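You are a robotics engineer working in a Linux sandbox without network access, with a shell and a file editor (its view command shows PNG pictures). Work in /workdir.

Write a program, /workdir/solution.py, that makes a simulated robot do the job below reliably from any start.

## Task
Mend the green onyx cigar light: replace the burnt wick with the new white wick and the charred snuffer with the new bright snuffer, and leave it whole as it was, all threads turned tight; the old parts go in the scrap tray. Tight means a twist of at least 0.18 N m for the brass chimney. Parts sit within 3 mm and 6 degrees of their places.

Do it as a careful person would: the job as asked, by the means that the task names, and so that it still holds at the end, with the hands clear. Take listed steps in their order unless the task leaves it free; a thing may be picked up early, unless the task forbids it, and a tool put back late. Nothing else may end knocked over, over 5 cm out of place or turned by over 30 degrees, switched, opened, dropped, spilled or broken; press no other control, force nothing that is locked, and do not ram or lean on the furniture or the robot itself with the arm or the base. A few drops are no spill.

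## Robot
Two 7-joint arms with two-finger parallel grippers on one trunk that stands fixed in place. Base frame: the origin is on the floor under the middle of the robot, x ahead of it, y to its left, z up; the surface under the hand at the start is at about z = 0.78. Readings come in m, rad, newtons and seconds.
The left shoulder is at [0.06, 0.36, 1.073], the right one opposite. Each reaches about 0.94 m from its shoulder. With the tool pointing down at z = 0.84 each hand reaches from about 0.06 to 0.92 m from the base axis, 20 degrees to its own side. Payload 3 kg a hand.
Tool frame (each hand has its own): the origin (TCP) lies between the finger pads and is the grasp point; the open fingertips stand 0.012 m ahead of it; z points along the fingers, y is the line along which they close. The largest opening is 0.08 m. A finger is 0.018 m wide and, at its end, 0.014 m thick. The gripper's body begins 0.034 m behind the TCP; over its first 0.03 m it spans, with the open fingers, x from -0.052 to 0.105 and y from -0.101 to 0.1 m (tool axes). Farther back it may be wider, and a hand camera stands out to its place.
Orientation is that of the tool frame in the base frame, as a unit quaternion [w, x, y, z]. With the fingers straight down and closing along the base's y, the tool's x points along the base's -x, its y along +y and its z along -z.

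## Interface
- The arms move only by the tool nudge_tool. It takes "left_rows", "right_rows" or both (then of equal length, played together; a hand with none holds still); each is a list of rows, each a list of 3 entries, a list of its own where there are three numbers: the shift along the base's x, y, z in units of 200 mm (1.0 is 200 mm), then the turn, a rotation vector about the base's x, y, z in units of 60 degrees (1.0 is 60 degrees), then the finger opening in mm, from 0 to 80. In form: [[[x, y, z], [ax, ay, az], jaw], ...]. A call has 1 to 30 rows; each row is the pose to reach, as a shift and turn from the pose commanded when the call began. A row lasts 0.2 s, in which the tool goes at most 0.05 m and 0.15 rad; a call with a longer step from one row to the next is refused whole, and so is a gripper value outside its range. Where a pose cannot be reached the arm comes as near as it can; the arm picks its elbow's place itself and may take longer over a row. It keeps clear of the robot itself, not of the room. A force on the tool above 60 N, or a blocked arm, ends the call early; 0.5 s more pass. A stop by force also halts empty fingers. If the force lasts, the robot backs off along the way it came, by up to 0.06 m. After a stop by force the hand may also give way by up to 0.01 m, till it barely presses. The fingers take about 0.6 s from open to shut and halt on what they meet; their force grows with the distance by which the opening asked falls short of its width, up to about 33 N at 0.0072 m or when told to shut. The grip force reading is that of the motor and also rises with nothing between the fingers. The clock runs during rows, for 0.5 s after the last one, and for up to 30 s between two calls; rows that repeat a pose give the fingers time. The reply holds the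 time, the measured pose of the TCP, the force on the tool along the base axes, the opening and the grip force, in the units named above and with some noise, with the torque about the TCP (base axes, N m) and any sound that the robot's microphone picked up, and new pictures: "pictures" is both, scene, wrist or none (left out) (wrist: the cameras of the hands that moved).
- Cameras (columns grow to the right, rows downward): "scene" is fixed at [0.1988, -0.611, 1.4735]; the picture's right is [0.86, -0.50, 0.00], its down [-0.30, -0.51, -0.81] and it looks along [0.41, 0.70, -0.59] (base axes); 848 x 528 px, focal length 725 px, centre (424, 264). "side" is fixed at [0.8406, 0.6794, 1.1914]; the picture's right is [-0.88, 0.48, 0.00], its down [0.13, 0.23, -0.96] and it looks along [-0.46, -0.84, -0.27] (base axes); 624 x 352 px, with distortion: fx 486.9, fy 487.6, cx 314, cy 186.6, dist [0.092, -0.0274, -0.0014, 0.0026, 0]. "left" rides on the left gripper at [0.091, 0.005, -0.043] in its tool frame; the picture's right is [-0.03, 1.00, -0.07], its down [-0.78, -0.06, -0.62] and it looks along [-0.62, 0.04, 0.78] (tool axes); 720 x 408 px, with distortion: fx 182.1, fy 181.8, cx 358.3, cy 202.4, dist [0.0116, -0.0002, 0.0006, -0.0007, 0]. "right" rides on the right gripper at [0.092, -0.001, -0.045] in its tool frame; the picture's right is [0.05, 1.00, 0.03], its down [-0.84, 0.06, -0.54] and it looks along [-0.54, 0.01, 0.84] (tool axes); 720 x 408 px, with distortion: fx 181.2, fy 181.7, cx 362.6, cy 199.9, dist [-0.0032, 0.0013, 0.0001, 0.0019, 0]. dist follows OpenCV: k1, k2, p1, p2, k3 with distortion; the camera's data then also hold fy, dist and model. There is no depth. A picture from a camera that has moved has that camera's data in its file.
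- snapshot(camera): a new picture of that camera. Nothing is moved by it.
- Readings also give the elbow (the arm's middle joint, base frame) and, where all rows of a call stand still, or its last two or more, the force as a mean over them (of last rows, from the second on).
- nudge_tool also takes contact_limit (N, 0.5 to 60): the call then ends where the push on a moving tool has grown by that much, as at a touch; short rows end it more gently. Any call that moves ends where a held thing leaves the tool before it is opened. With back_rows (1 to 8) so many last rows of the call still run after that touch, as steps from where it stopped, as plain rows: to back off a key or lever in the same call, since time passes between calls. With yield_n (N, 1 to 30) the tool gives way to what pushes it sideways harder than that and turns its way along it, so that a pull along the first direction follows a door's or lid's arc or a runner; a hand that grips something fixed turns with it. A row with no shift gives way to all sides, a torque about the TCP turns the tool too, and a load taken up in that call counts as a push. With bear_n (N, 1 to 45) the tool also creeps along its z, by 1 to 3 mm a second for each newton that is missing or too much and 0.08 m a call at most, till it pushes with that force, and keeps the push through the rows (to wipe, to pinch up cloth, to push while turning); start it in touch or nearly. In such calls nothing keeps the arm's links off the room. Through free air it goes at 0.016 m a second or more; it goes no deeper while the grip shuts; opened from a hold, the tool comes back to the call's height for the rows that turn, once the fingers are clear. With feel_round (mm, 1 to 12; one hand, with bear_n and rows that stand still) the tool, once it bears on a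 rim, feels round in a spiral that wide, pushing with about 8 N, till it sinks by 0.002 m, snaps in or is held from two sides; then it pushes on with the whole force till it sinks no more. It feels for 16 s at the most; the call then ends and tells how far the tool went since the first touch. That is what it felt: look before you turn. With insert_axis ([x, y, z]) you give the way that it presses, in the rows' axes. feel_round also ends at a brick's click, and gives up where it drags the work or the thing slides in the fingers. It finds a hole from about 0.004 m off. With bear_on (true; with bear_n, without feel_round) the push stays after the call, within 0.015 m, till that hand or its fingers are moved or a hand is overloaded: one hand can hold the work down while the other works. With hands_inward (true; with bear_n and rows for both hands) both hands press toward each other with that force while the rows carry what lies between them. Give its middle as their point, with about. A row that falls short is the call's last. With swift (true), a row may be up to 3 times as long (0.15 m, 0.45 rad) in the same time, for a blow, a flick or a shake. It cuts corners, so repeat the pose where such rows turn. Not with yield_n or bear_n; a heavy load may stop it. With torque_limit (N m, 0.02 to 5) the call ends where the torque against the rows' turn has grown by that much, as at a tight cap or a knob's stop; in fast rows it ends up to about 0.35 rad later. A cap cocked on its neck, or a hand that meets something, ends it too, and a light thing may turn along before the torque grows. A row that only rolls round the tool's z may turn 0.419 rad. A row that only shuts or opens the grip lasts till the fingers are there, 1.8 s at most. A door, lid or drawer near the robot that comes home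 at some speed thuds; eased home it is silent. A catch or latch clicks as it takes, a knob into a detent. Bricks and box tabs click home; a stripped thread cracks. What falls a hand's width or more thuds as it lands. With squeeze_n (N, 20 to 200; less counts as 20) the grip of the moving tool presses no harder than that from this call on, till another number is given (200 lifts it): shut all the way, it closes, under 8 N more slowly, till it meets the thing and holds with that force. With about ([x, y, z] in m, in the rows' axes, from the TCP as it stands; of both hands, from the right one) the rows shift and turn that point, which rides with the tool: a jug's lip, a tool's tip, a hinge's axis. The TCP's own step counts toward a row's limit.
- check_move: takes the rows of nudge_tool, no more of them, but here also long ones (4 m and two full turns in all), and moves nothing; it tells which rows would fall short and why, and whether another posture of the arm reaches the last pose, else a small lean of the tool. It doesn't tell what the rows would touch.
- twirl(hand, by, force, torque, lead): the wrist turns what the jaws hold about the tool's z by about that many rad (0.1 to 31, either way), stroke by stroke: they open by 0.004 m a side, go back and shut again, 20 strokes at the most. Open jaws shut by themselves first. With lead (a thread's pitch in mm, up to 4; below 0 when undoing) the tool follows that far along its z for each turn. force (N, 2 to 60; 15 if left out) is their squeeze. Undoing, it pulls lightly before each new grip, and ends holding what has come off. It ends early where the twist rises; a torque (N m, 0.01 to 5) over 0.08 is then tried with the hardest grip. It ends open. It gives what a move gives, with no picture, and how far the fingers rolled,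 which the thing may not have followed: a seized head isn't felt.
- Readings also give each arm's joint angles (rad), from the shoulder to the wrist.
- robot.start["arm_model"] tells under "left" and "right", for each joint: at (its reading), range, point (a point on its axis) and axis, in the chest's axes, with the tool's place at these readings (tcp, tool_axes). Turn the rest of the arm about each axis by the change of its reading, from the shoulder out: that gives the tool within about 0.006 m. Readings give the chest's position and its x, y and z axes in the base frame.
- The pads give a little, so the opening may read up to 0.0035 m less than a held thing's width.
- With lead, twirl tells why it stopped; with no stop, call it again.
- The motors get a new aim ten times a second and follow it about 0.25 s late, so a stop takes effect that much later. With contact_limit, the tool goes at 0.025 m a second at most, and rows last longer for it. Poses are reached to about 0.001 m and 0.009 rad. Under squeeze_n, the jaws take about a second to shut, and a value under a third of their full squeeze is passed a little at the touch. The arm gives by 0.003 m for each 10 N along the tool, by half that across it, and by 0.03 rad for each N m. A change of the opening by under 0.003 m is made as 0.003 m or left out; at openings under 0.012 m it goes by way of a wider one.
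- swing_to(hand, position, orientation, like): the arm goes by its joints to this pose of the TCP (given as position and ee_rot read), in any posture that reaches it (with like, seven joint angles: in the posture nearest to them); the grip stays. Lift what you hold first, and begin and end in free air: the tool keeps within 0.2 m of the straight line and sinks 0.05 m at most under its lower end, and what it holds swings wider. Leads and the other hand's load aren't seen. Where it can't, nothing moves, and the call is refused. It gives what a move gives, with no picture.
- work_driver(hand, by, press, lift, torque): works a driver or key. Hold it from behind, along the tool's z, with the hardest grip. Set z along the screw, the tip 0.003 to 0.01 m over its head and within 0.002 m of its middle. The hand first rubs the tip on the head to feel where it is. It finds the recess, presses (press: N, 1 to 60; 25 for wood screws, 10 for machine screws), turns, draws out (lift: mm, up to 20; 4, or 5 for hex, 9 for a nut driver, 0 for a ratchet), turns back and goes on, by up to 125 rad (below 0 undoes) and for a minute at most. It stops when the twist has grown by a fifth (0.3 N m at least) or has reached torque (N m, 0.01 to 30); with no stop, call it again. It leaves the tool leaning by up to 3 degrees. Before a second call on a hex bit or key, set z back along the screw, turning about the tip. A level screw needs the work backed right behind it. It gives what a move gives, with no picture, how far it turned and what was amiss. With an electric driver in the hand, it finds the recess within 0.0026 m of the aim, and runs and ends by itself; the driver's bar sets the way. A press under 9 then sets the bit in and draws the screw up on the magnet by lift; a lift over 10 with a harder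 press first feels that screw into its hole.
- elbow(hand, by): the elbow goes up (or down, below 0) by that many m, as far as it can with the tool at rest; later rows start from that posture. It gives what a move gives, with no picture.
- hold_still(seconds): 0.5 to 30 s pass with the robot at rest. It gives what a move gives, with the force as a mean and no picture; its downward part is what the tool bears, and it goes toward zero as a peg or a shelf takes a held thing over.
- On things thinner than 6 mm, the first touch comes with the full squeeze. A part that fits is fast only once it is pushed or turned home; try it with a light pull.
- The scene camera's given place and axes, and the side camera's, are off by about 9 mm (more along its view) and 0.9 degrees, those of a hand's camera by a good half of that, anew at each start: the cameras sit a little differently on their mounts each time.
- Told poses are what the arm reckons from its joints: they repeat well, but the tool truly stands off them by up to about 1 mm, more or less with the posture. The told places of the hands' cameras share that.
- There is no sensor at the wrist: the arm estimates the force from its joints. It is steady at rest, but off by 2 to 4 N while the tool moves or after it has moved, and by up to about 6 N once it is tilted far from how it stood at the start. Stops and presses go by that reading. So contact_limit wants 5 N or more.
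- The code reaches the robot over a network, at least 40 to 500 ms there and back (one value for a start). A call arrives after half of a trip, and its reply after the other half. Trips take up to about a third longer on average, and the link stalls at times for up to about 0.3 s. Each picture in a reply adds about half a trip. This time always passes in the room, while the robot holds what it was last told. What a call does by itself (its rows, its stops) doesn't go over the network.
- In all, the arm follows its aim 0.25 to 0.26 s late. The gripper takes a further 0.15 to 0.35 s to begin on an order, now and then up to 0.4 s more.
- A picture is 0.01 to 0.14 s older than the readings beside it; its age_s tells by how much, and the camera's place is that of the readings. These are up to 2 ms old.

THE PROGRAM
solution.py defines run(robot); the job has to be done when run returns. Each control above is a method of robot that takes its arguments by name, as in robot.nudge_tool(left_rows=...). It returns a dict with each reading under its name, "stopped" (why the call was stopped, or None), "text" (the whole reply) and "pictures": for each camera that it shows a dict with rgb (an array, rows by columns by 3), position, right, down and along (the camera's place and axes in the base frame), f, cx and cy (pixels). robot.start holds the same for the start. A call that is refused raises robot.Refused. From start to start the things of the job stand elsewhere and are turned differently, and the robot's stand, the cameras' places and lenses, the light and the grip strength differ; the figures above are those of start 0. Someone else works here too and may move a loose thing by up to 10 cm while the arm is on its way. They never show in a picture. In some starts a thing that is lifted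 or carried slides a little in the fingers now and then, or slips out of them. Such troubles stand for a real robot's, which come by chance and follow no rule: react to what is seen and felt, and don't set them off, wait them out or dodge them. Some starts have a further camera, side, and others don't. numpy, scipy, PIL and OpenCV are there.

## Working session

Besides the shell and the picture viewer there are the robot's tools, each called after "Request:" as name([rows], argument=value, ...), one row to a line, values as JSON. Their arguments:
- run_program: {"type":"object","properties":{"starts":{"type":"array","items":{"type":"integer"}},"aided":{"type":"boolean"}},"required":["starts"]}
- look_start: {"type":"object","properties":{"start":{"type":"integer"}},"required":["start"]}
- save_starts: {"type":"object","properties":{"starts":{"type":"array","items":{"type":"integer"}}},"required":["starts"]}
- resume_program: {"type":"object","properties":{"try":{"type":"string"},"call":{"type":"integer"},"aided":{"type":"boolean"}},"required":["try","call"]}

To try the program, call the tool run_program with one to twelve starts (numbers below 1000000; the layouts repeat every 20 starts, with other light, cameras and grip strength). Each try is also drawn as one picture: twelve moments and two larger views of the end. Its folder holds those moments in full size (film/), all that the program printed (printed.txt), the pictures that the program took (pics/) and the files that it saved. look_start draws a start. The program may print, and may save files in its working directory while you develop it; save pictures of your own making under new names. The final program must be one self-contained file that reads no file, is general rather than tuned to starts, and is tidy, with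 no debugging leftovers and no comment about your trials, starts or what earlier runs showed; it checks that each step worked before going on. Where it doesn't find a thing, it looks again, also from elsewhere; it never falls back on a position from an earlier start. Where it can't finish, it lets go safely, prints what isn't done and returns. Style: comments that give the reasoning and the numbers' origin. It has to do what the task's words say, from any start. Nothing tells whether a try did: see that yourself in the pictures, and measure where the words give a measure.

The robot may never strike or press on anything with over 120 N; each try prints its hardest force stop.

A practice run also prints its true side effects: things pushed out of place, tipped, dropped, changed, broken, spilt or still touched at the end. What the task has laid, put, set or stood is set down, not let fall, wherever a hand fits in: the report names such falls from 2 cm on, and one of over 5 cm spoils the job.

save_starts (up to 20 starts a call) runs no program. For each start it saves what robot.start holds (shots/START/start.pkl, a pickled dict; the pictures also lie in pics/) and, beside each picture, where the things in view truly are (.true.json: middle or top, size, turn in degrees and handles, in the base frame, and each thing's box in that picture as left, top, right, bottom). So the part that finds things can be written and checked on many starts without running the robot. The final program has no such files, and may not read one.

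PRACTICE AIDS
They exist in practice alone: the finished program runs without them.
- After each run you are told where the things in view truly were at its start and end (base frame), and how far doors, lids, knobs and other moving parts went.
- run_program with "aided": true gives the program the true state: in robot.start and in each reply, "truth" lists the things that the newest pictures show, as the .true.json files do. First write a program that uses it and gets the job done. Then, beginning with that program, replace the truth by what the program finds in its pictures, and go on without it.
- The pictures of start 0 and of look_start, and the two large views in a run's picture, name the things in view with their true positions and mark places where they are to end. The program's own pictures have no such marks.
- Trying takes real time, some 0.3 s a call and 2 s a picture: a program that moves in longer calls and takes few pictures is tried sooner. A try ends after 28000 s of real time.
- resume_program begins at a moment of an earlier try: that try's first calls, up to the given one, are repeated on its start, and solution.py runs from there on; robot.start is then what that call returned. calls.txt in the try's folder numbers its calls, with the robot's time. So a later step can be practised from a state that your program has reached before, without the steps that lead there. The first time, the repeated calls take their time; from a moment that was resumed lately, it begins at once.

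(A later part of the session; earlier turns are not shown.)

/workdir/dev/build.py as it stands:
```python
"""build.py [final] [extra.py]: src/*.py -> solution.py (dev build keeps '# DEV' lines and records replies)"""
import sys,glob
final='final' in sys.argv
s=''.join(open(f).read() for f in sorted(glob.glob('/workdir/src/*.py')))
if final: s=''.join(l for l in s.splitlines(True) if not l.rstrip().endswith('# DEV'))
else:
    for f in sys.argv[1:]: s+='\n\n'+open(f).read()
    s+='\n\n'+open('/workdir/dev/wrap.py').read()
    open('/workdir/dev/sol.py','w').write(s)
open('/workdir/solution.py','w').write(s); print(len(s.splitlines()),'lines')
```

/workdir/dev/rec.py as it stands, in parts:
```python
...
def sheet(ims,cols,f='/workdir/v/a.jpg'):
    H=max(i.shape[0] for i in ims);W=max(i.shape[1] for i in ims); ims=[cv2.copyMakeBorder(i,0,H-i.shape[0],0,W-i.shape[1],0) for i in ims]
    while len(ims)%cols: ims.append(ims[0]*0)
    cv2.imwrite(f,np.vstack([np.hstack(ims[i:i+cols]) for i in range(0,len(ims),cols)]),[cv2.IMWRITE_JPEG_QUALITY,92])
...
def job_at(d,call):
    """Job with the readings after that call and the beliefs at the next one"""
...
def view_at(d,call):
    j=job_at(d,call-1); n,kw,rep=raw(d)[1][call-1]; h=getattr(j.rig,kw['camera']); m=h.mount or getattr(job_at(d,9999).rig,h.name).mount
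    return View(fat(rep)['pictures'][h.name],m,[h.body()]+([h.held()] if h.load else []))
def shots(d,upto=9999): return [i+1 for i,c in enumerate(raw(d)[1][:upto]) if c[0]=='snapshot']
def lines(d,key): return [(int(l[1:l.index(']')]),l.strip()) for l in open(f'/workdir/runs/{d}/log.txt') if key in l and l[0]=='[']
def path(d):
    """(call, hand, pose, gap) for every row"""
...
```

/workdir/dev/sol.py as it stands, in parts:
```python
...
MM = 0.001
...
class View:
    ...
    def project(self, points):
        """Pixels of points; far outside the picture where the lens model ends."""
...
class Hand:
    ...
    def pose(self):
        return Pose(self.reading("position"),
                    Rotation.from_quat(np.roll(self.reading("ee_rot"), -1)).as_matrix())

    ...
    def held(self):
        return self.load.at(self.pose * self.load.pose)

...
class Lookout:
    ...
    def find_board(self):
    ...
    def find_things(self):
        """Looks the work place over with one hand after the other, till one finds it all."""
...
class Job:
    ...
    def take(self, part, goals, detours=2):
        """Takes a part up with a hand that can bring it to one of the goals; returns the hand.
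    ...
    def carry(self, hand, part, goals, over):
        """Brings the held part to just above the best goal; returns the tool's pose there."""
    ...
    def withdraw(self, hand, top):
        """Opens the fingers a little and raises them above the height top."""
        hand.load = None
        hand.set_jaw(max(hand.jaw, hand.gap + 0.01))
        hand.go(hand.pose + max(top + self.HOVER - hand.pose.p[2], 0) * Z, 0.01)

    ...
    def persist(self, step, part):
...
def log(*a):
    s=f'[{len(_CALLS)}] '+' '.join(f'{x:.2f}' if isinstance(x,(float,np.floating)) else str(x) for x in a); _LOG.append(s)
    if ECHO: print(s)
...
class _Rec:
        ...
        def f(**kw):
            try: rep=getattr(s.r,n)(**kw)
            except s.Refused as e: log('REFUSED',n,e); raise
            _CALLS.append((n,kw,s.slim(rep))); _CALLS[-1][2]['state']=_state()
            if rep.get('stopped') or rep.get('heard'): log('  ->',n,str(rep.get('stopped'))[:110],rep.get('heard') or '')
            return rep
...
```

```bash
cd /workdir && dev/lg 050_start528 92 | head -32; cat > /tmp/e.py <<'E'
from rec import *
d='050_start528'; j=job_at(d,100); c=j.bench.collar
S=[s for s in shots(d) if 96<=s<=148]; print(S)
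ims=[]
for s in (97,137,139,141,143):
    v=view_at(d,s); ims.append(cv2.resize(v.rgb[...,::-1],(530,300)))
    p=v.project(c.middle)*530/720; cv2.circle(ims[-1],tuple(p.astype(int)),25,(0,0,255))
ims.append(cv2.resize(view_at(d,147).rgb[...,::-1],(530,300)))
sheet(ims,3)
E
dev/py /tmp/e.py; cat src/35_kit.py | sed -n 1,140p
```

```text
[92] held collar E[-0.59 0.22 -0.02] tilt 0/0
[94] set down -0.11 [1.9 1.3 0.8]
[97] confirm collar 0.42 [0.4 0.03 0. ] E[-0.29 -0.55 0.59] tilt 0/0
[97] plan burnt wick right 5.36
[99] lighter 1 0.51 [0.03 0.84 0. ] E[-0.85 1.22 0.4 ]
[101] grip burnt wick right pitch 35.00 off [0.15 0.26 0.17] gap -1.81 [1.4 0.8 0.3] G 62.0
[104] tray there 0.76
[105] held burnt wick E[-0.26 0.17 -1.91] tilt 70/70
[106] set down -2.35 [1.2 1.1 0.6]
[109] confirm burnt wick 0.62 [0.49 -0.22 -0.13] E[-0. 0.14 0.18] tilt 79/80
[115] lighter 2 0.71 [-0.11 -0.78 0. ] E[-0.96 0.44 0.4 ]
[115] absent white wick [0.09, 0.0, 0.04]
[119] locate white wick [0. 0.71 0.68] 0.80 0.43 E[-0.59 0.21 0.41] tilt 89/90
[119] plan white wick right 6.71
[121] confirm white wick 0.71 [-0.02 0.02 -0.2 ] E[-0.61 0.23 0.22] tilt 89/90
[123] grip white wick right pitch 70.00 off [0.52 0.24 0.85] gap -1.01 [1.7 0.5 0.2] G 62.0
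[126] held white wick E[-0.56 -0.13 0.25] tilt 0/2
[129] insert white wick [-0. 0.41 0.31] [2.4 0.8 -0.3]
[135] lighter 2 0.48 [0.17 -0.09 0. ] E[-0.78 0.34 0.4 ]
[135] seat white wick [0.31 0.13 0.07 0.01 0. ] [-0.62 0.28 0.62] 1.71 E[-1.4 -0.51 0.62] tilt 2/0
[135] absent collar [-0.01, 0.01, -0.13]
[139] locate collar [-0. 0.02] 0.02 0.01 E[8.56 82.79 2.96] tilt 89/0
[139] guess 0.80 E[-0.03 -0.05 0.4 ] tilt 0/0
[143] locate collar [0.43 0.48] 0.48 0.07 E[1.4 1.36 2.01] tilt 80/0
[143] guess 0.64 E[242.48 -6.61 -9.95] tilt 0/0
[147] locate collar [0.53 0.76] 0.76 1.01 E[247.05 -8.74 -8.23] tilt 94/0 age2
[147] plan collar right 20.57
[147] plan collar left inf
[147] plan collar right 19.98
[147] plan collar left inf
[147] plan collar right 6.55
[149] confirm collar 0.37 [0.2 -0.34 -0.45] E[247.25 -9.08 -8.68] tilt 95/0 age4
[97, 99, 104, 105, 109, 112, 115, 117, 119, 121, 126, 133, 135, 137, 139, 141, 143, 145, 147]


# ----------------------------------------------------------------- the kit
# Sizes in mm, measured in close pictures, for a kit whose onyx foot is 80 mm
# wide. Kits differ by one scale, which the cameras find.

class Part(Thing):
    """A loose, round part of the lighter.

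    seat: height of its foot over the board when it is in its place.
    grip: radius that the pads take, and the height under which they must not reach.
    rests: the tilts, in degrees, in which it can come to rest.
    tone: weights on the logarithms of red, green and blue that make it stand out.
    proud: how far above its seat it stays till it is screwed or pressed home.
    """

    def __init__(self, name, lathe, seat, grip, rests, tone, proud=0):
        super().__init__(name, lathe)
        self.lathe, self.seat, self.rests, self.tone = lathe, seat, rests, tone
        self.grip_radius, self.grip_height = grip
        self.proud = proud

    @property
    def middle(self):
        return self.outer(self.lathe.middle * Z)

    @property
    def top(self):
        """The height of its highest point."""
        return self.cloud()[:, 2].max()

    @property
    def underside(self):
        """The height of its lowest point."""
        r, z = self.lathe.outline.T
        tilt = self.pose.tilt
        return self.pose.p[2] + self.scale * (z * np.cos(tilt) - r * np.sin(tilt)).min()

    def end_for_end(self):
        return self.at(self.pose * Pose(self.lathe.top * self.scale * Z, turn(np.pi * Y)))

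    def resting(self, spot, tilt=0.0, azimuth=0.0):
        """A copy that rests with its middle over spot, its top tipped toward azimuth."""
        part = self.at(Pose(spot, turn(azimuth * Z) @ turn(tilt * Y)))
        return part.at(part.pose + (spot - np.array([*part.middle[:2], part.underside])))

    def released(self, floor):
        """A copy in the rest that it sinks into when it is let go on a floor of this height."""
        tilt = min(np.array(self.rests) * DEG, key=lambda rest: abs(rest - self.pose.tilt))
        return self.resting(np.array([*self.middle[:2], floor]), tilt, azimuth_of(self.pose.axis))


BOARD_THICKNESS, FELT_LENGTH = 11.5, 392
BOARD_HALF = np.array([102.5, 201.5])
BOARD = (Boxes((-97.3, 97.3, -196, 196, 0, 0), step=8, spacing=400),             # felt
         Boxes(*[(x, x, -201.5, 201.5, -9, -3) for x in (-102.5, 102.5)],          # sides
               *[(-102.5, 102.5, y, y, -9, -3) for y in (-201.5, 201.5)]),
         Boxes(*[(-37.3, -10.7, y, y + 26.6, 0, 34.5) for y in (-178, -117)], step=5))   # blocks
LIGHTER_ON_BOARD = np.array([48, 0, 0])
ONYX_HALF, ONYX_TOP, NECK_TOP = 40, 22, 68
# Onyx foot, the cleats round it, flint wheel, and tank with neck.
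LIGHTER = (Boxes((-40, 40, -40, 40, 0, ONYX_TOP), step=5),
           Boxes(*[(x, x + 21, y, y + 21, 0, 9) for x in (-48, 27) for y in (-48, 27)]),
           Boxes((-3.5, 3.5, -26.5, -15.5, 57, 83.5), spacing=3),
           Lathe((0, 22), (28.5, 22), (28.5, 24), (25, 24), (25, 54), (26, 54), (26, 57),
                 (14, 60), (11, 61), (11, 68), (5.4, 68), (5.4, 40), (0, 40), step=2.5))
TRAY_HALF, TRAY_FLOOR = np.array([44.5, 59.5]), 4
# The straight stretches of its rim.
TRAY = (Boxes(*[(x, x + 3, -50, 50, 17, 17) for x in (44.5, -47.5)],
              *[(-35, 35, y, y + 3, 17, 17) for y in (59.5, -62.5)], step=5),)
WICK = Lathe((0, 0), (2.2, 0), (2.2, 24), (3.8, 24), (4.7, 25.5), (4.7, 33.8), (7.6, 33.8),
             (7.6, 36.6), (5, 36.6), (5, 48), (2.2, 48), (2.2, 58.5), (0, 58.5))
COLLAR = Lathe((5.6, 0), (9, 0), (9, 13), (5.6, 13))
CHIMNEY = Lathe((11.5, 0), (14, 0), (14, 26), (14.6, 26), (14.6, 38), (11.5, 38))
SNUFFER = Lathe((0, 0), (9.8, 0), (11, 1.2), (11, 6.6), (14.2, 6.6), (14.1, 14), (12.3, 18.5),
                (7.5, 21.6), (2.6, 23.8), (5.7, 27.3), (5.7, 31.2), (2.5, 33.7), (0, 33.7))
KNOB_RADIUS, KNOB_HEIGHT = 5.6, 29.4
THREAD_PITCH, THREAD_TURNS = 1.5, 3.3
BRASS, SOOT, SCORCH, STEEL = (0.5, 0.5, -1), (-0.3, -0.7, 0), (1, -1.5, 0), (0, 0, 1)


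class Bench:
    """The things of the job, where they were last seen."""

    def __init__(self):
        self.board, self.tray = Thing("board", *BOARD), Thing("scrap tray", *TRAY)
        self.lighter = Thing("lighter", *LIGHTER)
        self.collar = Part("collar", COLLAR, 70, (9, 2.5), (0, 90), STEEL)
        self.chimney = Part("chimney", CHIMNEY, 61, (14.6, 26), (0, 90), BRASS, 5.5)
        self.old_wick, self.new_wick = (
            Part(name, WICK, 33.4, (5, 37.8), rests, tone)
            for name, rests, tone in (("burnt wick", (81, 90), SCORCH),
                                      ("white wick", (0, 81, 90), BRASS)))
        self.old_snuffer, self.new_snuffer = (
            Part(name, SNUFFER, 92.6, (14.2, 6.5), (0, 57, 90, 117), tone, 2)
            for name, tone in (("charred snuffer", SOOT), ("bright snuffer", BRASS)))
        self.parts = [self.old_wick, self.collar, self.chimney, self.old_snuffer,
                      self.new_wick, self.new_snuffer]
        self.stack = self.parts[:4]     # what is on the lighter, from the bottom up
        self.felt = []                  # points where something unseen was touched

    def things(self, *but):
        return [thing for thing in (self.board, self.lighter, self.tray, *self.parts)
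                if thing.pose and thing.name not in [other.name for other in but]]

    def seated(self, part):
        return part.at(self.lighter.pose + self.lighter.scale * part.seat * Z)

    def sits(self, part, home=True):
        """Whether a part is in its seat; unless home, it may still stand proud of it."""
        if part not in self.stack:
            return False
        off = part.middle - self.seated(part).middle
        off[2] -= 0 if home else np.clip(off[2], 0, part.proud * part.scale)
        return np.linalg.norm(off) < 3 * MM and part.pose.tilt < 6 * DEG

    def summit(self, but=None):
        """The height of the lighter's middle: its neck, or the highest part on it."""
        return max([self.lighter.outer(NECK_TOP * Z)[2]]
                   + [part.top for part in self.stack if part is not but])

    def in_tray(self, part):
        return (part not in self.stack
                and (abs(self.tray.inner(part.cloud())[:, :2]) < TRAY_HALF).all())

    def set_lighter(self, pose, scale):
        """Moves the lighter along with what is on it."""
        before = self.lighter.at(self.lighter.pose)
        self.lighter.pose = pose
        for thing in (self.lighter, *self.parts):
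            thing.scale = scale
        for part in self.stack:
            part.pose = (Pose(self.lighter.outer(before.inner(part.pose.p)), part.pose.R)
                         if part.pose else self.seated(part).pose)

    def floor(self, points):
        """The height of what lies under each point: table, board, tray or onyx."""
        heights = np.full(np.shape(points)[:-1], self.board.outer(-BOARD_THICKNESS * Z)[2])
        for thing, half, top in ((self.board, BOARD_HALF, 0), (self.tray, TRAY_HALF, TRAY_FLOOR),
                                 (self.lighter, ONYX_HALF, ONYX_TOP)):
```

View /workdir/v/a.jpg

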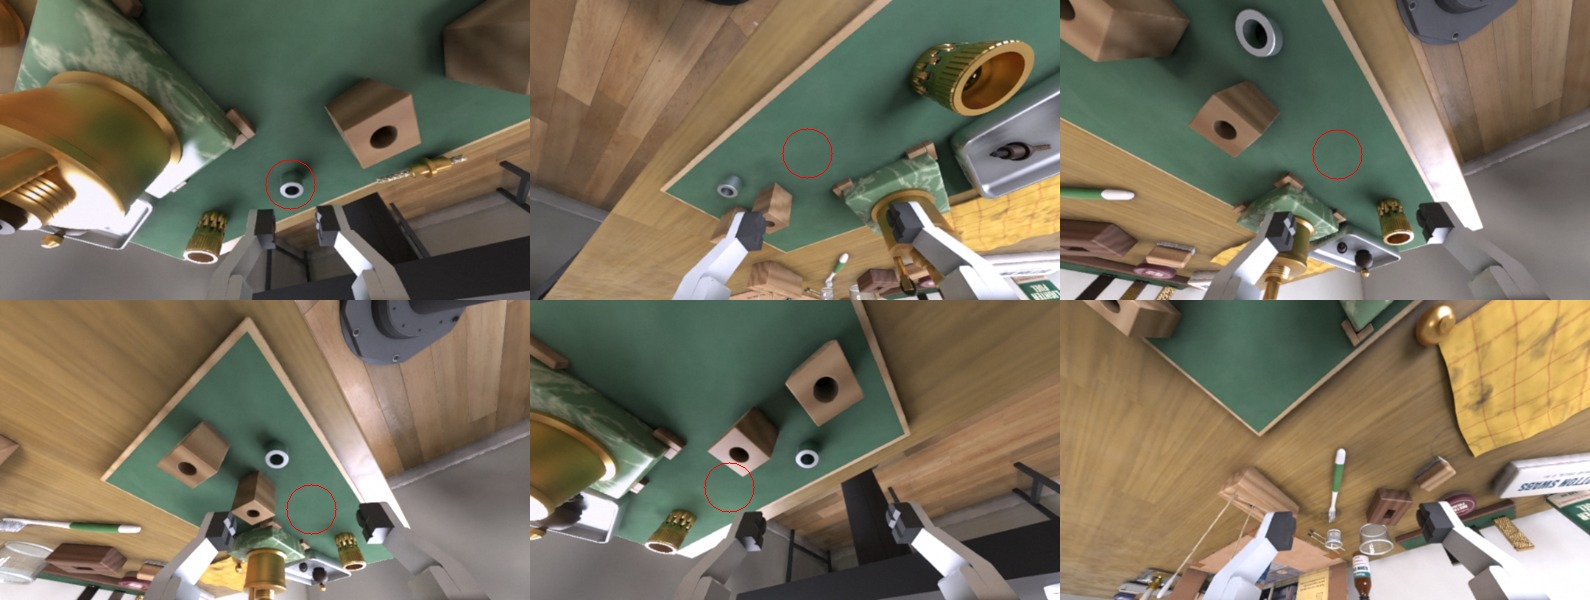

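```bash
cd /workdir && cat > dev/t_collar.py <<'E'
from rec import *
import re
C=[]
for d in sorted(glob.glob('runs/03[4-9]*')+glob.glob('runs/05*')):
    d=d[5:]
    if not os.path.exists(f'runs/{d}/calls.pkl'): continue
    for c,l in lines(d,'locate '):
        name=re.search(r'locate (.*?) \[',l)[1]
        m=re.search(r'E\[(.*?)\] tilt (\d+)/(\d+)',l)
        if not m: continue
        e=np.linalg.norm(np.array(m[1].split(),float)); sc=float(re.search(r'\] (-?[\d.]+) -?[\d.]+ E',l)[1]) if re.search(r'\] (-?[\d.]+) -?[\d.]+ E',l) else None
        if sc is None: continue
        C.append((name,d,c,e,sc,max(map(float,re.search(r'locate .*? \[(.*?)\]',l)[1].split())),int(m[2]),int(m[3])))
pickle.dump(C,open('/tmp/loc.pkl','wb'))
for n in sorted({c[0] for c in C}):
    t=sorted(c[4] for c in C if c[0]==n and c[3]<6); f=sorted((c[4] for c in C if c[0]==n and c[3]>=6),reverse=True)
    print(n,len(t),'true',t[:10],np.median(t),'false',f[:14])
print([c[1:] for c in C if c[0]=='collar' and c[7]>20])
print(sorted(c[5] for c in C if c[0]=='collar' and c[3]<6))
E
dev/py dev/t_collar.py; grep -h "confirm collar" runs/03[6-9]*/log.txt runs/05*/log.txt | awk '{print $4}' | sort -n | head -20 | tr '\n' ' '; cat src/45_fitting.py | grep -v "# DEV"
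```

```text
bright snuffer 71 true [0.67, 0.72, 0.74, 0.75, 0.76, 0.77, 0.77, 0.79, 0.81, 0.82] 0.96 false [0.74, 0.62, 0.51, 0.2, 0.11, 0.02]
burnt wick 38 true [0.7, 0.71, 0.72, 0.74, 0.74, 0.76, 0.77, 0.78, 0.79, 0.82] 0.88 false [0.6, 0.58, 0.55, 0.48, 0.48, 0.46, 0.45, 0.45, 0.45, 0.45, 0.44, 0.43, 0.42, 0.42]
charred snuffer 50 true [0.47, 0.81, 0.86, 0.86, 0.86, 0.92, 0.92, 0.95, 0.96, 0.96] 1.08 false [0.6, 0.58, 0.57, 0.56, 0.54, 0.51, 0.5, 0.5, 0.48, 0.42, 0.41, 0.34, 0.32, 0.31]
chimney 61 true [0.82, 0.88, 0.9, 0.9, 0.94, 0.96, 0.96, 0.96, 0.96, 0.96] 1.01 false [0.32, 0.23, 0.12, 0.05, 0.0]
collar 58 true [0.48, 0.6, 0.6, 0.61, 0.63, 0.64, 0.65, 0.65, 0.66, 0.67] 0.76 false [0.84, 0.79, 0.78, 0.78, 0.76, 0.75, 0.71, 0.7, 0.69, 0.67, 0.65, 0.63, 0.57, 0.06]
white wick 135 true [0.31, 0.33, 0.34, 0.37, 0.38, 0.38, 0.4, 0.41, 0.41, 0.41] 0.9 false [0.52, 0.52, 0.5, 0.5, 0.48, 0.47, 0.46, 0.44, 0.44, 0.42, 0.42, 0.41, 0.41, 0.4]
[('038_start40', 381, np.float64(41.37045080730932), -0.0, -0.01, 0, 180), ('038_start40', 385, np.float64(0.555517776493246), 0.76, 0.66, 0, 180), ('038_start40', 446, np.float64(0.8001874780324921), 0.75, 0.66, 0, 180)]
[0.48, 0.51, 0.53, 0.54, 0.54, 0.54, 0.55, 0.56, 0.56, 0.56, 0.57, 0.57, 0.59, 0.59, 0.59, 0.6, 0.6, 0.61, 0.61, 0.61, 0.62, 0.63, 0.63, 0.64, 0.64, 0.64, 0.65, 0.65, 0.65, 0.66, 0.66, 0.66, 0.66, 0.67, 0.67, 0.68, 0.68, 0.7, 0.71, 0.71, 0.71, 0.71, 0.71, 0.72, 0.73, 0.73, 0.74, 0.74, 0.74, 0.75, 0.75, 0.75, 0.78, 0.78, 0.79, 0.81, 0.82, 0.82]
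-0.22 -0.22 -0.22 -0.20 0.25 0.26 0.33 0.34 0.37 0.37 0.37 0.38 0.39 0.39 0.39 0.39 0.40 0.40 0.40 0.41 

# ------------------------------------------------- fitting shapes to edges

def seen_edges(things, view, screens):
    """The things' edges that a view shows: points, pixels, normals in the picture, weights.

    An edge counts by the length that it shows, and little unless it is an
    outline: brass against brass is faint.
    """
    eye, found = view.pose.p, []
    for thing in things:
        others = [other for other in things if other is not thing]
        points, ways = thing.edges(eye, [*view.screens, *screens, *others])
        weights = (np.linalg.norm(np.cross(ways, unit(points - eye)), axis=1)
                   * np.where(thing.hides(points, 2 * points - eye), 0.25, 1))
        found.append((points, ways, weights))
    points, ways, weights = map(np.concatenate, zip(*found))
    pixels = view.project(points)
    normals = unit(view.project(points + 1e-4 * ways) - pixels)[:, ::-1] * (1, -1)
    shown = view.shows(pixels)
    return points[shown], pixels[shown], normals[shown], weights[shown]


def doubled(normals):
    return np.stack([normals[:, 0] ** 2 - normals[:, 1] ** 2, 2 * normals.prod(1)], -1)


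def match(things, views, screens=()):
    """How well the views bear the things' edges out: about 0 by chance, 1 at best."""
    total, count = 0, 10      # a few edges prove little
    for view in views:
        _, pixels, normals, weights = seen_edges(things, view, screens)
        if len(pixels):
            total += weights @ (view.read(view.bearings, pixels[None])[0] * doubled(normals)).sum(1)
            count += weights.sum()
    return float(total / count)


def nearest_edges(view, pixels, normals, window):
    """How far along each normal the picture has an edge, and how sure that is (0 to 1)."""
    offsets = np.arange(-np.ceil(2.5 * window), np.ceil(2.5 * window) + 0.1, 0.5)
    xx, yy, xy = cv2.split(view.read(view.gradients, pixels[:, None]
                                     + offsets[:, None] * normals[:, None]))
    cosine, sine = doubled(normals).T[..., None]
    strength = cv2.blur((xx - yy) * cosine + 2 * xy * sine - 0.4 * (xx + yy), (3, 1))
    before, here, after = strength[:, :-2], strength[:, 1:-1], strength[:, 2:]
    crests = (here > before) & (here >= after) & (here > 0)
    bend = np.where(crests, 2 * here - before - after, np.inf)
    found = offsets[1:-1] + 0.25 * (after - before) / bend      # the top of a parabola
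    weights = crests * here / (abs(here) + view.grain ** 2) * np.exp(-0.5 * (found / window) ** 2)
    total = weights.sum(1)
    return (weights * found).sum(1) / (total + 1e-9), total / (total + 0.4)


def fit(things, views, screens, reach, shift, rotation=(0, 0, 0), growth=0.0):
    """Copies of the things, moved as one till their edges lie on those in the views.

    Edges are first sought within reach (m), then ever more narrowly. shift (m),
    rotation (rad) and growth say how far each is expected to be off; 0 holds it.
    """
    spread = np.array([*np.broadcast_to(shift, 3), *rotation, growth])
    moved = np.zeros(7)
    for stage in range(9):
        centre = np.vstack([thing.cloud() for thing in things]).mean(0)
        matrix, vector = np.eye(7), -moved
        for view in views:
            points, pixels, normals, weights = seen_edges(things, view, screens)
            if not len(points):
                continue
            # Pixels that each edge moves for a shift of its point along x, y and z.
            slopes = ((view.project(points[:, None] + 1e-4 * np.eye(3)) - pixels[:, None])
                      * normals[:, None]).sum(2).clip(-1, 1) / 1e-4
            pixels_per_m = np.median(np.linalg.norm(slopes, axis=1))
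            noise = np.hypot(0.7, 0.3 * MM * pixels_per_m)      # of the picture and of the shape
            window = max(noise, reach * 0.65 ** stage * pixels_per_m)
            offsets, sure = nearest_edges(view, pixels, normals, window)
            arms = points - centre
            rows = np.c_[slopes, np.cross(arms, slopes), (arms * slopes).sum(1)] * spread
            weighted = rows.T * sure * weights / (4 * noise ** 2)   # some 4 neighbours err alike
            matrix, vector = matrix + weighted @ rows, vector + weighted @ offsets
        step = np.linalg.solve(matrix, vector)
        moved = moved + step
        step = step * spread
        R, gain = turn(step[3:6]), 1 + step[6]
        things = [thing.at(Pose(centre + step[:3] + gain * R @ (thing.pose.p - centre),
                                R @ thing.pose.R), gain * thing.scale) for thing in things]
    return things
```

```bash
cd /workdir && cat dev/x_drop.py; sed -n 1,90p dev/wrap.py | cut -c1-210; grep -n "^def \|^class \|    def " src/60_planning.py; sed -n '/^def parking_goals/,/^def staging_goals/p' src/60_planning.py
```

```text
# dev only: lets parts fall during carries to exercise recovery
DROPS=globals().get('DROPS') or 3
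_carry=Job.carry; _cross=Hand.cross; _G={}
def _carry2(self,hand,part,goals,over):
    if 'rng' not in _G:
        _G['rng']=np.random.default_rng(int(self.rig.robot.start['pictures']['scene']['rgb'].astype(int).sum())%100000)
        names=[('charred snuffer',0),('chimney',0),('collar',0),('burnt wick',0),('white wick',1),('collar',1),('chimney',1),('bright snuffer',1)]
        _G['todo']=[names[i] for i in _G['rng'].choice(8,DROPS,replace=False,p=np.array([1,2,1,1,1,1,2,1])/10)]; log('GREMLIN',_G['todo'])
    key=(part.name,int(goals is seat_goals))
    if key in _G['todo']: _G['todo'].remove(key); _G['armed']=hand
    return _carry(self,hand,part,goals,over)
def _cross2(self,path):
    if _G.get('armed') is self:
        _G['armed']=None; n=_G['rng'].integers(1,len(path)+1); self.move(path[:n]); j=self.jaw; self.set_jaw(self.gap+.004); self.jaw=j
        log('GREMLIN drop',self.load.name,n,len(path)); raise Dropped('gremlin')
    return _cross(self,path)
Job.carry=_carry2; Hand.cross=_cross2
import pickle, traceback, time as _time
np.set_printoptions(precision=2, suppress=True, linewidth=200)
_LOG=[]; _CALLS=[]; ECHO=True
def log(*a):
    s=f'[{len(_CALLS)}] '+' '.join(f'{x:.2f}' if isinstance(x,(float,np.floating)) else str(x) for x in a); _LOG.append(s)
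    if ECHO: print(s)
def brief(r): return ' | '.join(l for l in r['text'].split('\n') if not l.startswith(('left_','chest','right_')))
def err(t):
    """estimate minus newest truth (mm), tilts"""
    if t is None or not t.pose: return ''
    name={'lighter':'onyx cigar light body','board':'green job board','collar':'steel wick collar','chimney':'brass chimney'}.get(t.name,t.name)
    for i,c in enumerate(_CALLS[::-1]):
        for x in (c[2].get('truth') or []) if c[0]=='snapshot' else []:
            if x['name']==name:
                if hasattr(t,'lathe'): return f"E{(t.outer(t.lathe.top/2*Z)-x['centre'])/MM} tilt {t.pose.tilt/DEG:.0f}/{x['tilt']} age{i}"
                return f"E{(t.pose.p-[*x['centre'][:2],x['foot_top_z'][0]+(name[:5]=='green')*11.5*t.scale])/MM}"
    return ''
_JOBS=[]; _init=Job.__init__
def _init2(s,robot): _init(s,robot); _JOBS.append(s)
Job.__init__=_init2
def _state():
    if not _JOBS: return None
    j=_JOBS[-1]; b=j.bench; P=lambda p:p and (p.p,p.R)
    return dict(things={t.name:(P(t.pose),t.scale) for t in (b.board,b.tray,b.lighter,*b.parts)},stack=[p.name for p in b.stack],hands={h.name:(P(h.mount),h.jaw,h.load and (h.load.name,P(h.load.pose))) for h in
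class _Rec:
    def __init__(s,r): s.r=r; s.start=r.start; s.Refused=r.Refused; s.first=s.slim(r.start)
    def slim(s,rep):
        rep=dict(rep); rep['pictures']={k:{**p,'rgb':cv2.imencode('.png',np.asarray(p['rgb']))[1]} for k,p in (rep.get('pictures') or {}).items()}; return rep
    def __getattr__(s,n):
        def f(**kw):
            try: rep=getattr(s.r,n)(**kw)
            except s.Refused as e: log('REFUSED',n,e); raise
            _CALLS.append((n,kw,s.slim(rep))); _CALLS[-1][2]['state']=_state()
            if rep.get('stopped') or rep.get('heard'): log('  ->',n,str(rep.get('stopped'))[:110],rep.get('heard') or '')
            return rep
        return f
_run=globals().get('run')
def run(robot):
    global ECHO
    ECHO=False; r=_Rec(robot); t=_time.process_time()
    try: _run(r)
    except Exception: print('CRASH',traceback.format_exc()[-330:]); _LOG.append(traceback.format_exc())
    finally:
        log('cpu',_time.process_time()-t)
        open('log.txt','w').write('\n'.join(_LOG)+'\n'); pickle.dump((r.first,_CALLS),open('calls.pkl','wb'))
12:class Grip:
15:    def __init__(self, pose, width, cost, play=0.01, least=None):
19:    def around(self, place):
24:def side_grips(part, pitches=PITCHES, height=None):
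43:def knob_grips(snuffer, firm):
58:def squeezed(part):
69:def cheapest(space, poses, gaps, extra=0.0):
80:def plan_put(space, grip, goals):
86:def plan_pick(space, part, grips, put_cost):
99:def plan_pinch(space, part):
135:def plan_pull(bench, hand, part, grips, put_cost):
157:def distances_to_things(bench, spots, *but):
163:def parking_spots(bench, part):
177:def parking_goals(bench, part, tilts=None):
185:def staging_goals(bench, part, hand, goals):
193:def seat_goals(bench, part):
197:def tray_goals(bench, part):
211:def aimed(hand, R, target, height, steepen=0.0):
217:def viewpoints(space, part, slant):
def parking_goals(bench, part, tilts=None):
    """Places where a part can wait: standing if it can be, but a wick lying."""
    tilts = tilts or ((90, 75, 105) if part.lathe is WICK else part.rests)
    return [(cost + abs(tilt - tilts[0]) ** 0.5 / 2, part.resting(spot, tilt * DEG, azimuth).pose)
            for cost, spot in parking_spots(bench, part) for tilt in tilts
            for azimuth in (ROLLS[::3] if tilt else [0])]


def staging_goals(bench, part, hand, goals):
```

```bash
cd /workdir && cat > dev/x_collar.py <<'E'
# dev only: lets the collar fall several times, then mounts it
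def _jobrun(self):
    b=self.bench; c=b.collar; self.eyes.find_board(); self.eyes.find_things()
    for s in [(self.scrap,b.old_snuffer),(self.park,b.chimney),(self.park,c)]: self.persist(*s)
    def drop(part):
        hand=self.take(part,goals); self.carry(hand,part,goals,high)
        part.pose=hand.held().pose; self.withdraw(hand,hand.held().top); log('GREMLIN drop')
    try:
        for tilts,high in (((90,60,0),.004),((60,90,0),.06),((90,60,0),.03),((40,60,0,90),.1)):
            goals=partial(parking_goals,tilts=tilts); self.persist(drop,c)
        self.persist(self.mount,c); print('mounted')
    except Trouble as t: print('STOP',t)
Job.run=_jobrun
E
python3 dev/build.py dev/x_collar.py
```

```text
2220 lines
```

Request:
run_program(starts=[528,504,541], aided=true)

```text
start 528: the program ran to its end; ended at 501 s after 200 calls; force stops 0; side effects: brush is still touched; picture: runs/051_start528/film.png
truly, at the start (base frame, m): white wick middle [0.501, -0.083, 0.716], turned -11.0 degrees; brass chimney middle [0.634, 0.039, 0.785], turned -89.0 degrees; bright snuffer middle [0.707, 0.059, 0.714], turned -169.0 degrees; charred snuffer middle [0.634, 0.039, 0.814], turned -89.0 degrees; scrap top [0.626, 0.159, 0.713], turned 10.0 degrees; cotton swab middle [0.724, -0.244, 0.774], turned 83.0 degrees; cotton swab middle [0.756, -0.233, 0.774], turned 83.0 degrees; cotton swab middle [0.784, -0.252, 0.774], turned 83.0 degrees; onyx cigar light body middle [0.634, 0.039, 0.749], turned -89.0 degrees; green job board middle [0.589, 0.038, 0.72], turned -89.0 degrees; small screwdriver middle [0.815, -0.249, 0.76], turned -77.0 degrees; wooden tool block middle [0.77, -0.243, 0.717], turned -97.0 degrees; scrap tray middle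 [0.626, 0.159, 0.717], turned 10.0 degrees; toothbrush middle [0.832, -0.139, 0.706], turned -42.0 degrees
truly, at the end (base frame, m): white wick middle [0.501, -0.083, 0.716], turned -11.0 degrees; steel wick collar middle [0.54, 0.0, 0.715], turned -26.0 degrees; brass chimney middle [0.538, 0.095, 0.727], turned 71.0 degrees; bright snuffer middle [0.707, 0.059, 0.714], turned -169.0 degrees; burnt wick middle [0.634, 0.04, 0.769], turned -89.0 degrees; charred snuffer middle [0.623, 0.181, 0.729], turned -94.0 degrees; scrap top [0.626, 0.159, 0.713], turned 10.0 degrees; toothbrush middle [0.849, -0.128, 0.706], turned -35.0 degrees; filling cradle middle [0.921, -0.085, 0.711], turned -46.0 degrees; wooden tool block middle [0.77, -0.243, 0.717], turned -97.0 degrees; felt polishing block middle [0.883, 0.009, 0.711], turned -67.0 degrees; cotton swab middle [0.756, -0.233, 0.774], turned 83.0 degrees; small screwdriver middle [0.815, -0.249, 0.76], turned -77.0 degrees; cotton swab middle [0.784, -0.252, 0.774], turned 83.0 degrees; cotton swab middle [0.724, -0.244, 0.774], turned 83.0 degrees; onyx cigar light body middle [0.634, 0.039, 0.749], turned -89.0 degrees
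truly, parts that move: swab tin lid turns from 0 (shut) to 102 (open) degrees: -0 at the start, -0 to -0 on the way, -0 at the end
Trouble with the collar: the collar is not where it was.
Trouble with the collar: the fingers met something on the way to the collar.
Trouble with the collar: the fingers met something on the way to the collar.
Trouble with the collar: the fingers did not close on the collar.
Trouble with the collar: the fingers met something on the way to the collar.
Trouble with the collar: the collar is not where it was.
Trouble with the collar: the fingers did not close on the collar.
STOP the fingers did not close on the collar

start 504: the program ran to its end; ended at 452 s after 202 calls; force stops 0; side effects: none; picture: runs/051_start504/film.png
truly, at the start (base frame, m): white wick middle [0.571, -0.129, 0.805], turned 105.0 degrees; brass chimney middle [0.666, 0.049, 0.882], turned -80.0 degrees; bright snuffer middle [0.735, 0.077, 0.804], turned -174.0 degrees; charred snuffer middle [0.666, 0.049, 0.914], turned -80.0 degrees; scrap top [0.628, 0.184, 0.801], turned 93.0 degrees; scrap tray middle [0.628, 0.184, 0.806], turned 93.0 degrees; onyx cigar light body middle [0.666, 0.049, 0.841], turned -80.0 degrees; cotton swab middle [0.831, -0.31, 0.863], turned 147.0 degrees; green job board middle [0.615, 0.04, 0.809], turned -80.0 degrees; cotton swab middle [0.828, -0.345, 0.863], turned 147.0 degrees; cotton swab middle [0.861, -0.293, 0.863], turned 147.0 degrees; small screwdriver middle [0.871, -0.262, 0.848], turned -12.0 degrees; toothbrush middle [0.847, -0.112, 0.794], turned -41.0 degrees
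truly, at the end (base frame, m): white wick middle [0.571, -0.129, 0.805], turned 105.0 degrees; steel wick collar middle [0.666, 0.05, 0.879], turned 84.0 degrees; brass chimney middle [0.558, 0.064, 0.818], turned 93.0 degrees; bright snuffer middle [0.735, 0.077, 0.804], turned -174.0 degrees; burnt wick middle [0.666, 0.05, 0.864], turned -80.0 degrees; charred snuffer middle [0.602, 0.182, 0.819], turned -86.0 degrees; scrap top [0.628, 0.184, 0.801], turned 93.0 degrees; onyx cigar light body middle [0.666, 0.049, 0.841], turned -80.0 degrees; green job board middle [0.615, 0.04, 0.809], turned -80.0 degrees; scrap tray middle [0.628, 0.184, 0.806], turned 93.0 degrees; toothbrush middle [0.847, -0.112, 0.794], turned -41.0 degrees; yellow polishing cloth middle [0.828, 0.196, 0.786], its own corners [[0.717, 0.282, 0.786], [0.74, 0.09, 0.786], [0.933, 0.112, 0.786], [0.91, 0.304, 0.786]], 100% lying open; felt polishing block middle [0.95, 0.07, 0.798], turned -87.0 degrees; small screwdriver middle [0.871, -0.262, 0.848], turned -12.0 degrees; filling cradle middle [1.019, -0.035, 0.798], turned -83.0 degrees; cotton swab middle [0.831, -0.31, 0.863], turned 147.0 degrees
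truly, parts that move: swab tin lid turns from 0 (shut) to 102 (open) degrees: -0 at the start, -0 to -0 on the way, -0 at the end
mounted

start 541: the program ran to its end; ended at 400 s after 186 calls; force stops 0; side effects: none; picture: runs/051_start541/film.png
truly, at the start (base frame, m): white wick middle [0.503, -0.042, 0.717], turned -135.0 degrees; brass chimney middle [0.626, 0.079, 0.785], turned -93.0 degrees; bright snuffer middle [0.523, -0.005, 0.725], turned 129.0 degrees; charred snuffer middle [0.626, 0.079, 0.813], turned -93.0 degrees; scrap top [0.614, 0.209, 0.713], turned 179.0 degrees; cotton swab middle [0.742, -0.203, 0.774], turned 122.0 degrees; cotton swab middle [0.725, -0.232, 0.774], turned 122.0 degrees; cotton swab middle [0.775, -0.2, 0.774], turned 122.0 degrees; small screwdriver middle [0.796, -0.178, 0.76], turned -38.0 degrees; wooden tool block middle [0.759, -0.202, 0.718], turned -58.0 degrees; toothbrush middle [0.81, -0.058, 0.707], turned -29.0 degrees; scrap tray middle [0.614, 0.209, 0.718], turned 179.0 degrees; onyx cigar light body middle [0.626, 0.079, 0.748], turned -93.0 degrees; green job board middle [0.581, 0.081, 0.72], turned -93.0 degrees; yellow polishing cloth middle [0.787, 0.207, 0.7], its own corners [[0.691, 0.29, 0.7], [0.703, 0.116, 0.7], [0.878, 0.127, 0.7], [0.866, 0.301, 0.7]], 100% lying open; glass soaking dish middle [0.963, -0.096, 0.718], turned -86.0 degrees
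truly, at the end (base frame, m): white wick middle [0.503, -0.042, 0.717], turned -134.0 degrees; steel wick collar middle [0.625, 0.08, 0.781], turned -112.0 degrees; brass chimney middle [0.535, 0.13, 0.728], turned 62.0 degrees; bright snuffer middle [0.523, -0.005, 0.725], turned 129.0 degrees; burnt wick middle [0.625, 0.08, 0.769], turned -75.0 degrees; charred snuffer middle [0.614, 0.23, 0.729], turned -91.0 degrees; scrap top [0.614, 0.209, 0.713], turned 179.0 degrees; onyx cigar light body middle [0.625, 0.08, 0.748], turned -93.0 degrees; green job board middle [0.581, 0.081, 0.72], turned -93.0 degrees; scrap tray middle [0.614, 0.209, 0.718], turned 179.0 degrees; yellow polishing cloth middle [0.787, 0.207, 0.7], its own corners [[0.691, 0.29, 0.7], [0.703, 0.116, 0.7], [0.878, 0.127, 0.7], [0.866, 0.301, 0.7]], 100% lying open; toothbrush middle [0.81, -0.058, 0.707], turned -29.0 degrees; felt polishing block middle [0.886, 0.067, 0.711], turned -95.0 degrees; cotton swab middle [0.742, -0.203, 0.774], turned 122.0 degrees; small screwdriver middle [0.796, -0.178, 0.76], turned -38.0 degrees; cotton swab middle [0.775, -0.2, 0.774], turned 122.0 degrees
truly, parts that move: swab tin lid turns from 0 (shut) to 102 (open) degrees: -0 at the start, -0 to -0 on the way, -0 at the end
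mounted
```

```bash
cd /workdir && for s in 528 504 541; do dev/lg 051_start$s 92 | grep "locate\|guess\|confirm\|TROUBLE" | head -14| cut -c1-100; echo; done; cat > /tmp/e.py <<'E'
from rec import *
ims=[]
for d in('051_start528','051_start504','051_start541'):
    for c,l in lines(d,'locate collar')[1:5]:
        j=job_at(d,c); p=j.bench.collar
        for s in shots(d,c)[-2:]:
            v=view_at(d,s); m=v.project(p.middle); k=200/(60*MM*v.focal[0]/np.linalg.norm(p.middle-v.pose.p))
            im=cv2.warpAffine(v.rgb[...,::-1],np.array([[k,0,100-k*m[0]],[0,k,100-k*m[1]]]),(200,200),flags=cv2.INTER_CUBIC); cv2.putText(im,f'{d[-3:]} {s}',(3,14),0,.5,(0,0,255)); ims.append(im)
sheet(ims,8)
E
dev/py /tmp/e.py
```

```text
[97] confirm collar 0.39 [-0.44 0.47 0.09] E[-0.05 -0.16 0.3 ] tilt 0/0
[101] locate collar [0.45 0.44] 0.45 -0.39 E[-0.34 -0.2 0.31] tilt 0/0
[101] guess 0.50 E[61.86 51.31 20.2 ] tilt 0/0
[105] locate collar [0.41 0.46] 0.53 0.44 E[60.75 45.89 22.99] tilt 88/0
[107] confirm collar -0.24 [0.01 0.07 -0.11] E[60.76 45.96 22.88] tilt 87/0
[107] TROUBLE the collar is not where it was
[113] locate collar [0.32 0.49] 0.49 0.45 E[59.86 57.24 22.84] tilt 89/0
[113] guess 0.78 E[-0.13 -0.17 0.79] tilt 0/0
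[117] locate collar [0.44 0.47] 0.47 0.25 E[0.14 0.9 1.66] tilt 89/0
[117] guess 0.54 E[232.65 -89.13 -10.67] tilt 0/0
[121] locate collar [0.55 0.75] 0.75 0.96 E[236.5 -89.69 -8.51] tilt 93/0 age2
[125] locate collar [0.57 0.56] 0.63 0.92 E[237.86 -90.33 -8.85] tilt 95/0
[127] confirm collar 0.36 [-0.28 -0.26 -0.87] E[237.58 -90.59 -9.72] tilt 95/0 age2
[129] TROUBLE the fingers met something on the way to the collar

[103] confirm collar 0.41 [-1.16 0.16 0.2 ] E[-0.59 -0.38 0.88] tilt 0/0
[107] locate collar [0.67 0.44] 0.77 -0.00 E[-0.61 -0.07 0.68] tilt 0/0
[110] confirm collar 0.63 [0.31 0.01 -0.35] E[-0.29 -0.05 0.33] tilt 0/0
[120] locate collar [0.64 0.87] 0.87 0.61 E[0.01 0.26 0.42] tilt 89/90
[122] confirm collar 0.55 [0.05 -0.05 -0.33] E[0.06 0.21 0.1 ] tilt 90/90
[132] locate collar [0.49 0.74] 0.74 0.44 E[-0.29 0.3 0.18] tilt 91/90
[134] confirm collar 0.71 [0.03 0.06 -0.16] E[-0.26 0.36 0.02] tilt 92/90
[144] locate collar [0.62 0.83] 0.93 0.62 E[-0.02 0.49 0.03] tilt 91/90
[147] confirm collar 0.69 [0.03 0.03 0.03] E[0.01 0.52 0.06] tilt 92/90
[164] locate collar [0.04 0.07] 0.07 0.03 E[12.29 76.97 0.33] tilt 90/90
[164] guess 0.90 E[-0.08 1.46 0.5 ] tilt 89/90
[168] locate collar [0.6 0.84] 0.94 0.64 E[0.21 0.85 0.27] tilt 87/90
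[170] confirm collar 0.74 [0.07 -0. -0.12] E[0.28 0.85 0.15] tilt 86/90
[180] confirm collar 0.34 [0.66 1.48 -0.01] E[3.33 -0.1 0.32] tilt 89/90

[99] confirm chimney 0.89 [-0.67 -1.03 -0.14] E[0.45 -0.29 0.21] tilt 0/0
[111] confirm collar 0.43 [-0.5 -0.33 -0.07] E[-0.43 -0.74 0.65] tilt 0/0
[115] locate collar [0.64 0.33] 0.73 -0.04 E[0.29 -0.04 0.45] tilt 0/0
[117] confirm collar 0.47 [-0.08 0.03 -0.13] E[0.21 -0.02 0.32] tilt 0/0
[128] locate collar [0.43 0.73] 0.73 0.30 E[0.42 -0.25 1.01] tilt 91/90
[130] confirm collar 0.68 [0.07 -0.25 -0.09] E[0.48 -0.5 0.92] tilt 91/90
[140] locate collar [0.5 0.74] 0.74 0.37 E[-0.26 0.52 0.89] tilt 90/90
[142] confirm collar 0.64 [-0.08 0.06 -0.22] E[-0.34 0.58 0.68] tilt 88/90
[152] locate collar [0.47 0.76] 0.76 0.36 E[-0.22 -0.23 0.98] tilt 91/90
[154] confirm collar 0.73 [0.1 0.03 -0.25] E[-0.11 -0.19 0.73] tilt 91/90
[168] locate collar [0.45 0.68] 0.68 0.31 E[-0.35 -0.33 0.98] tilt 91/90
[170] confirm collar 0.73 [0.14 -0.45 -0.04] E[-0.2 -0.77 0.94] tilt 91/90
```

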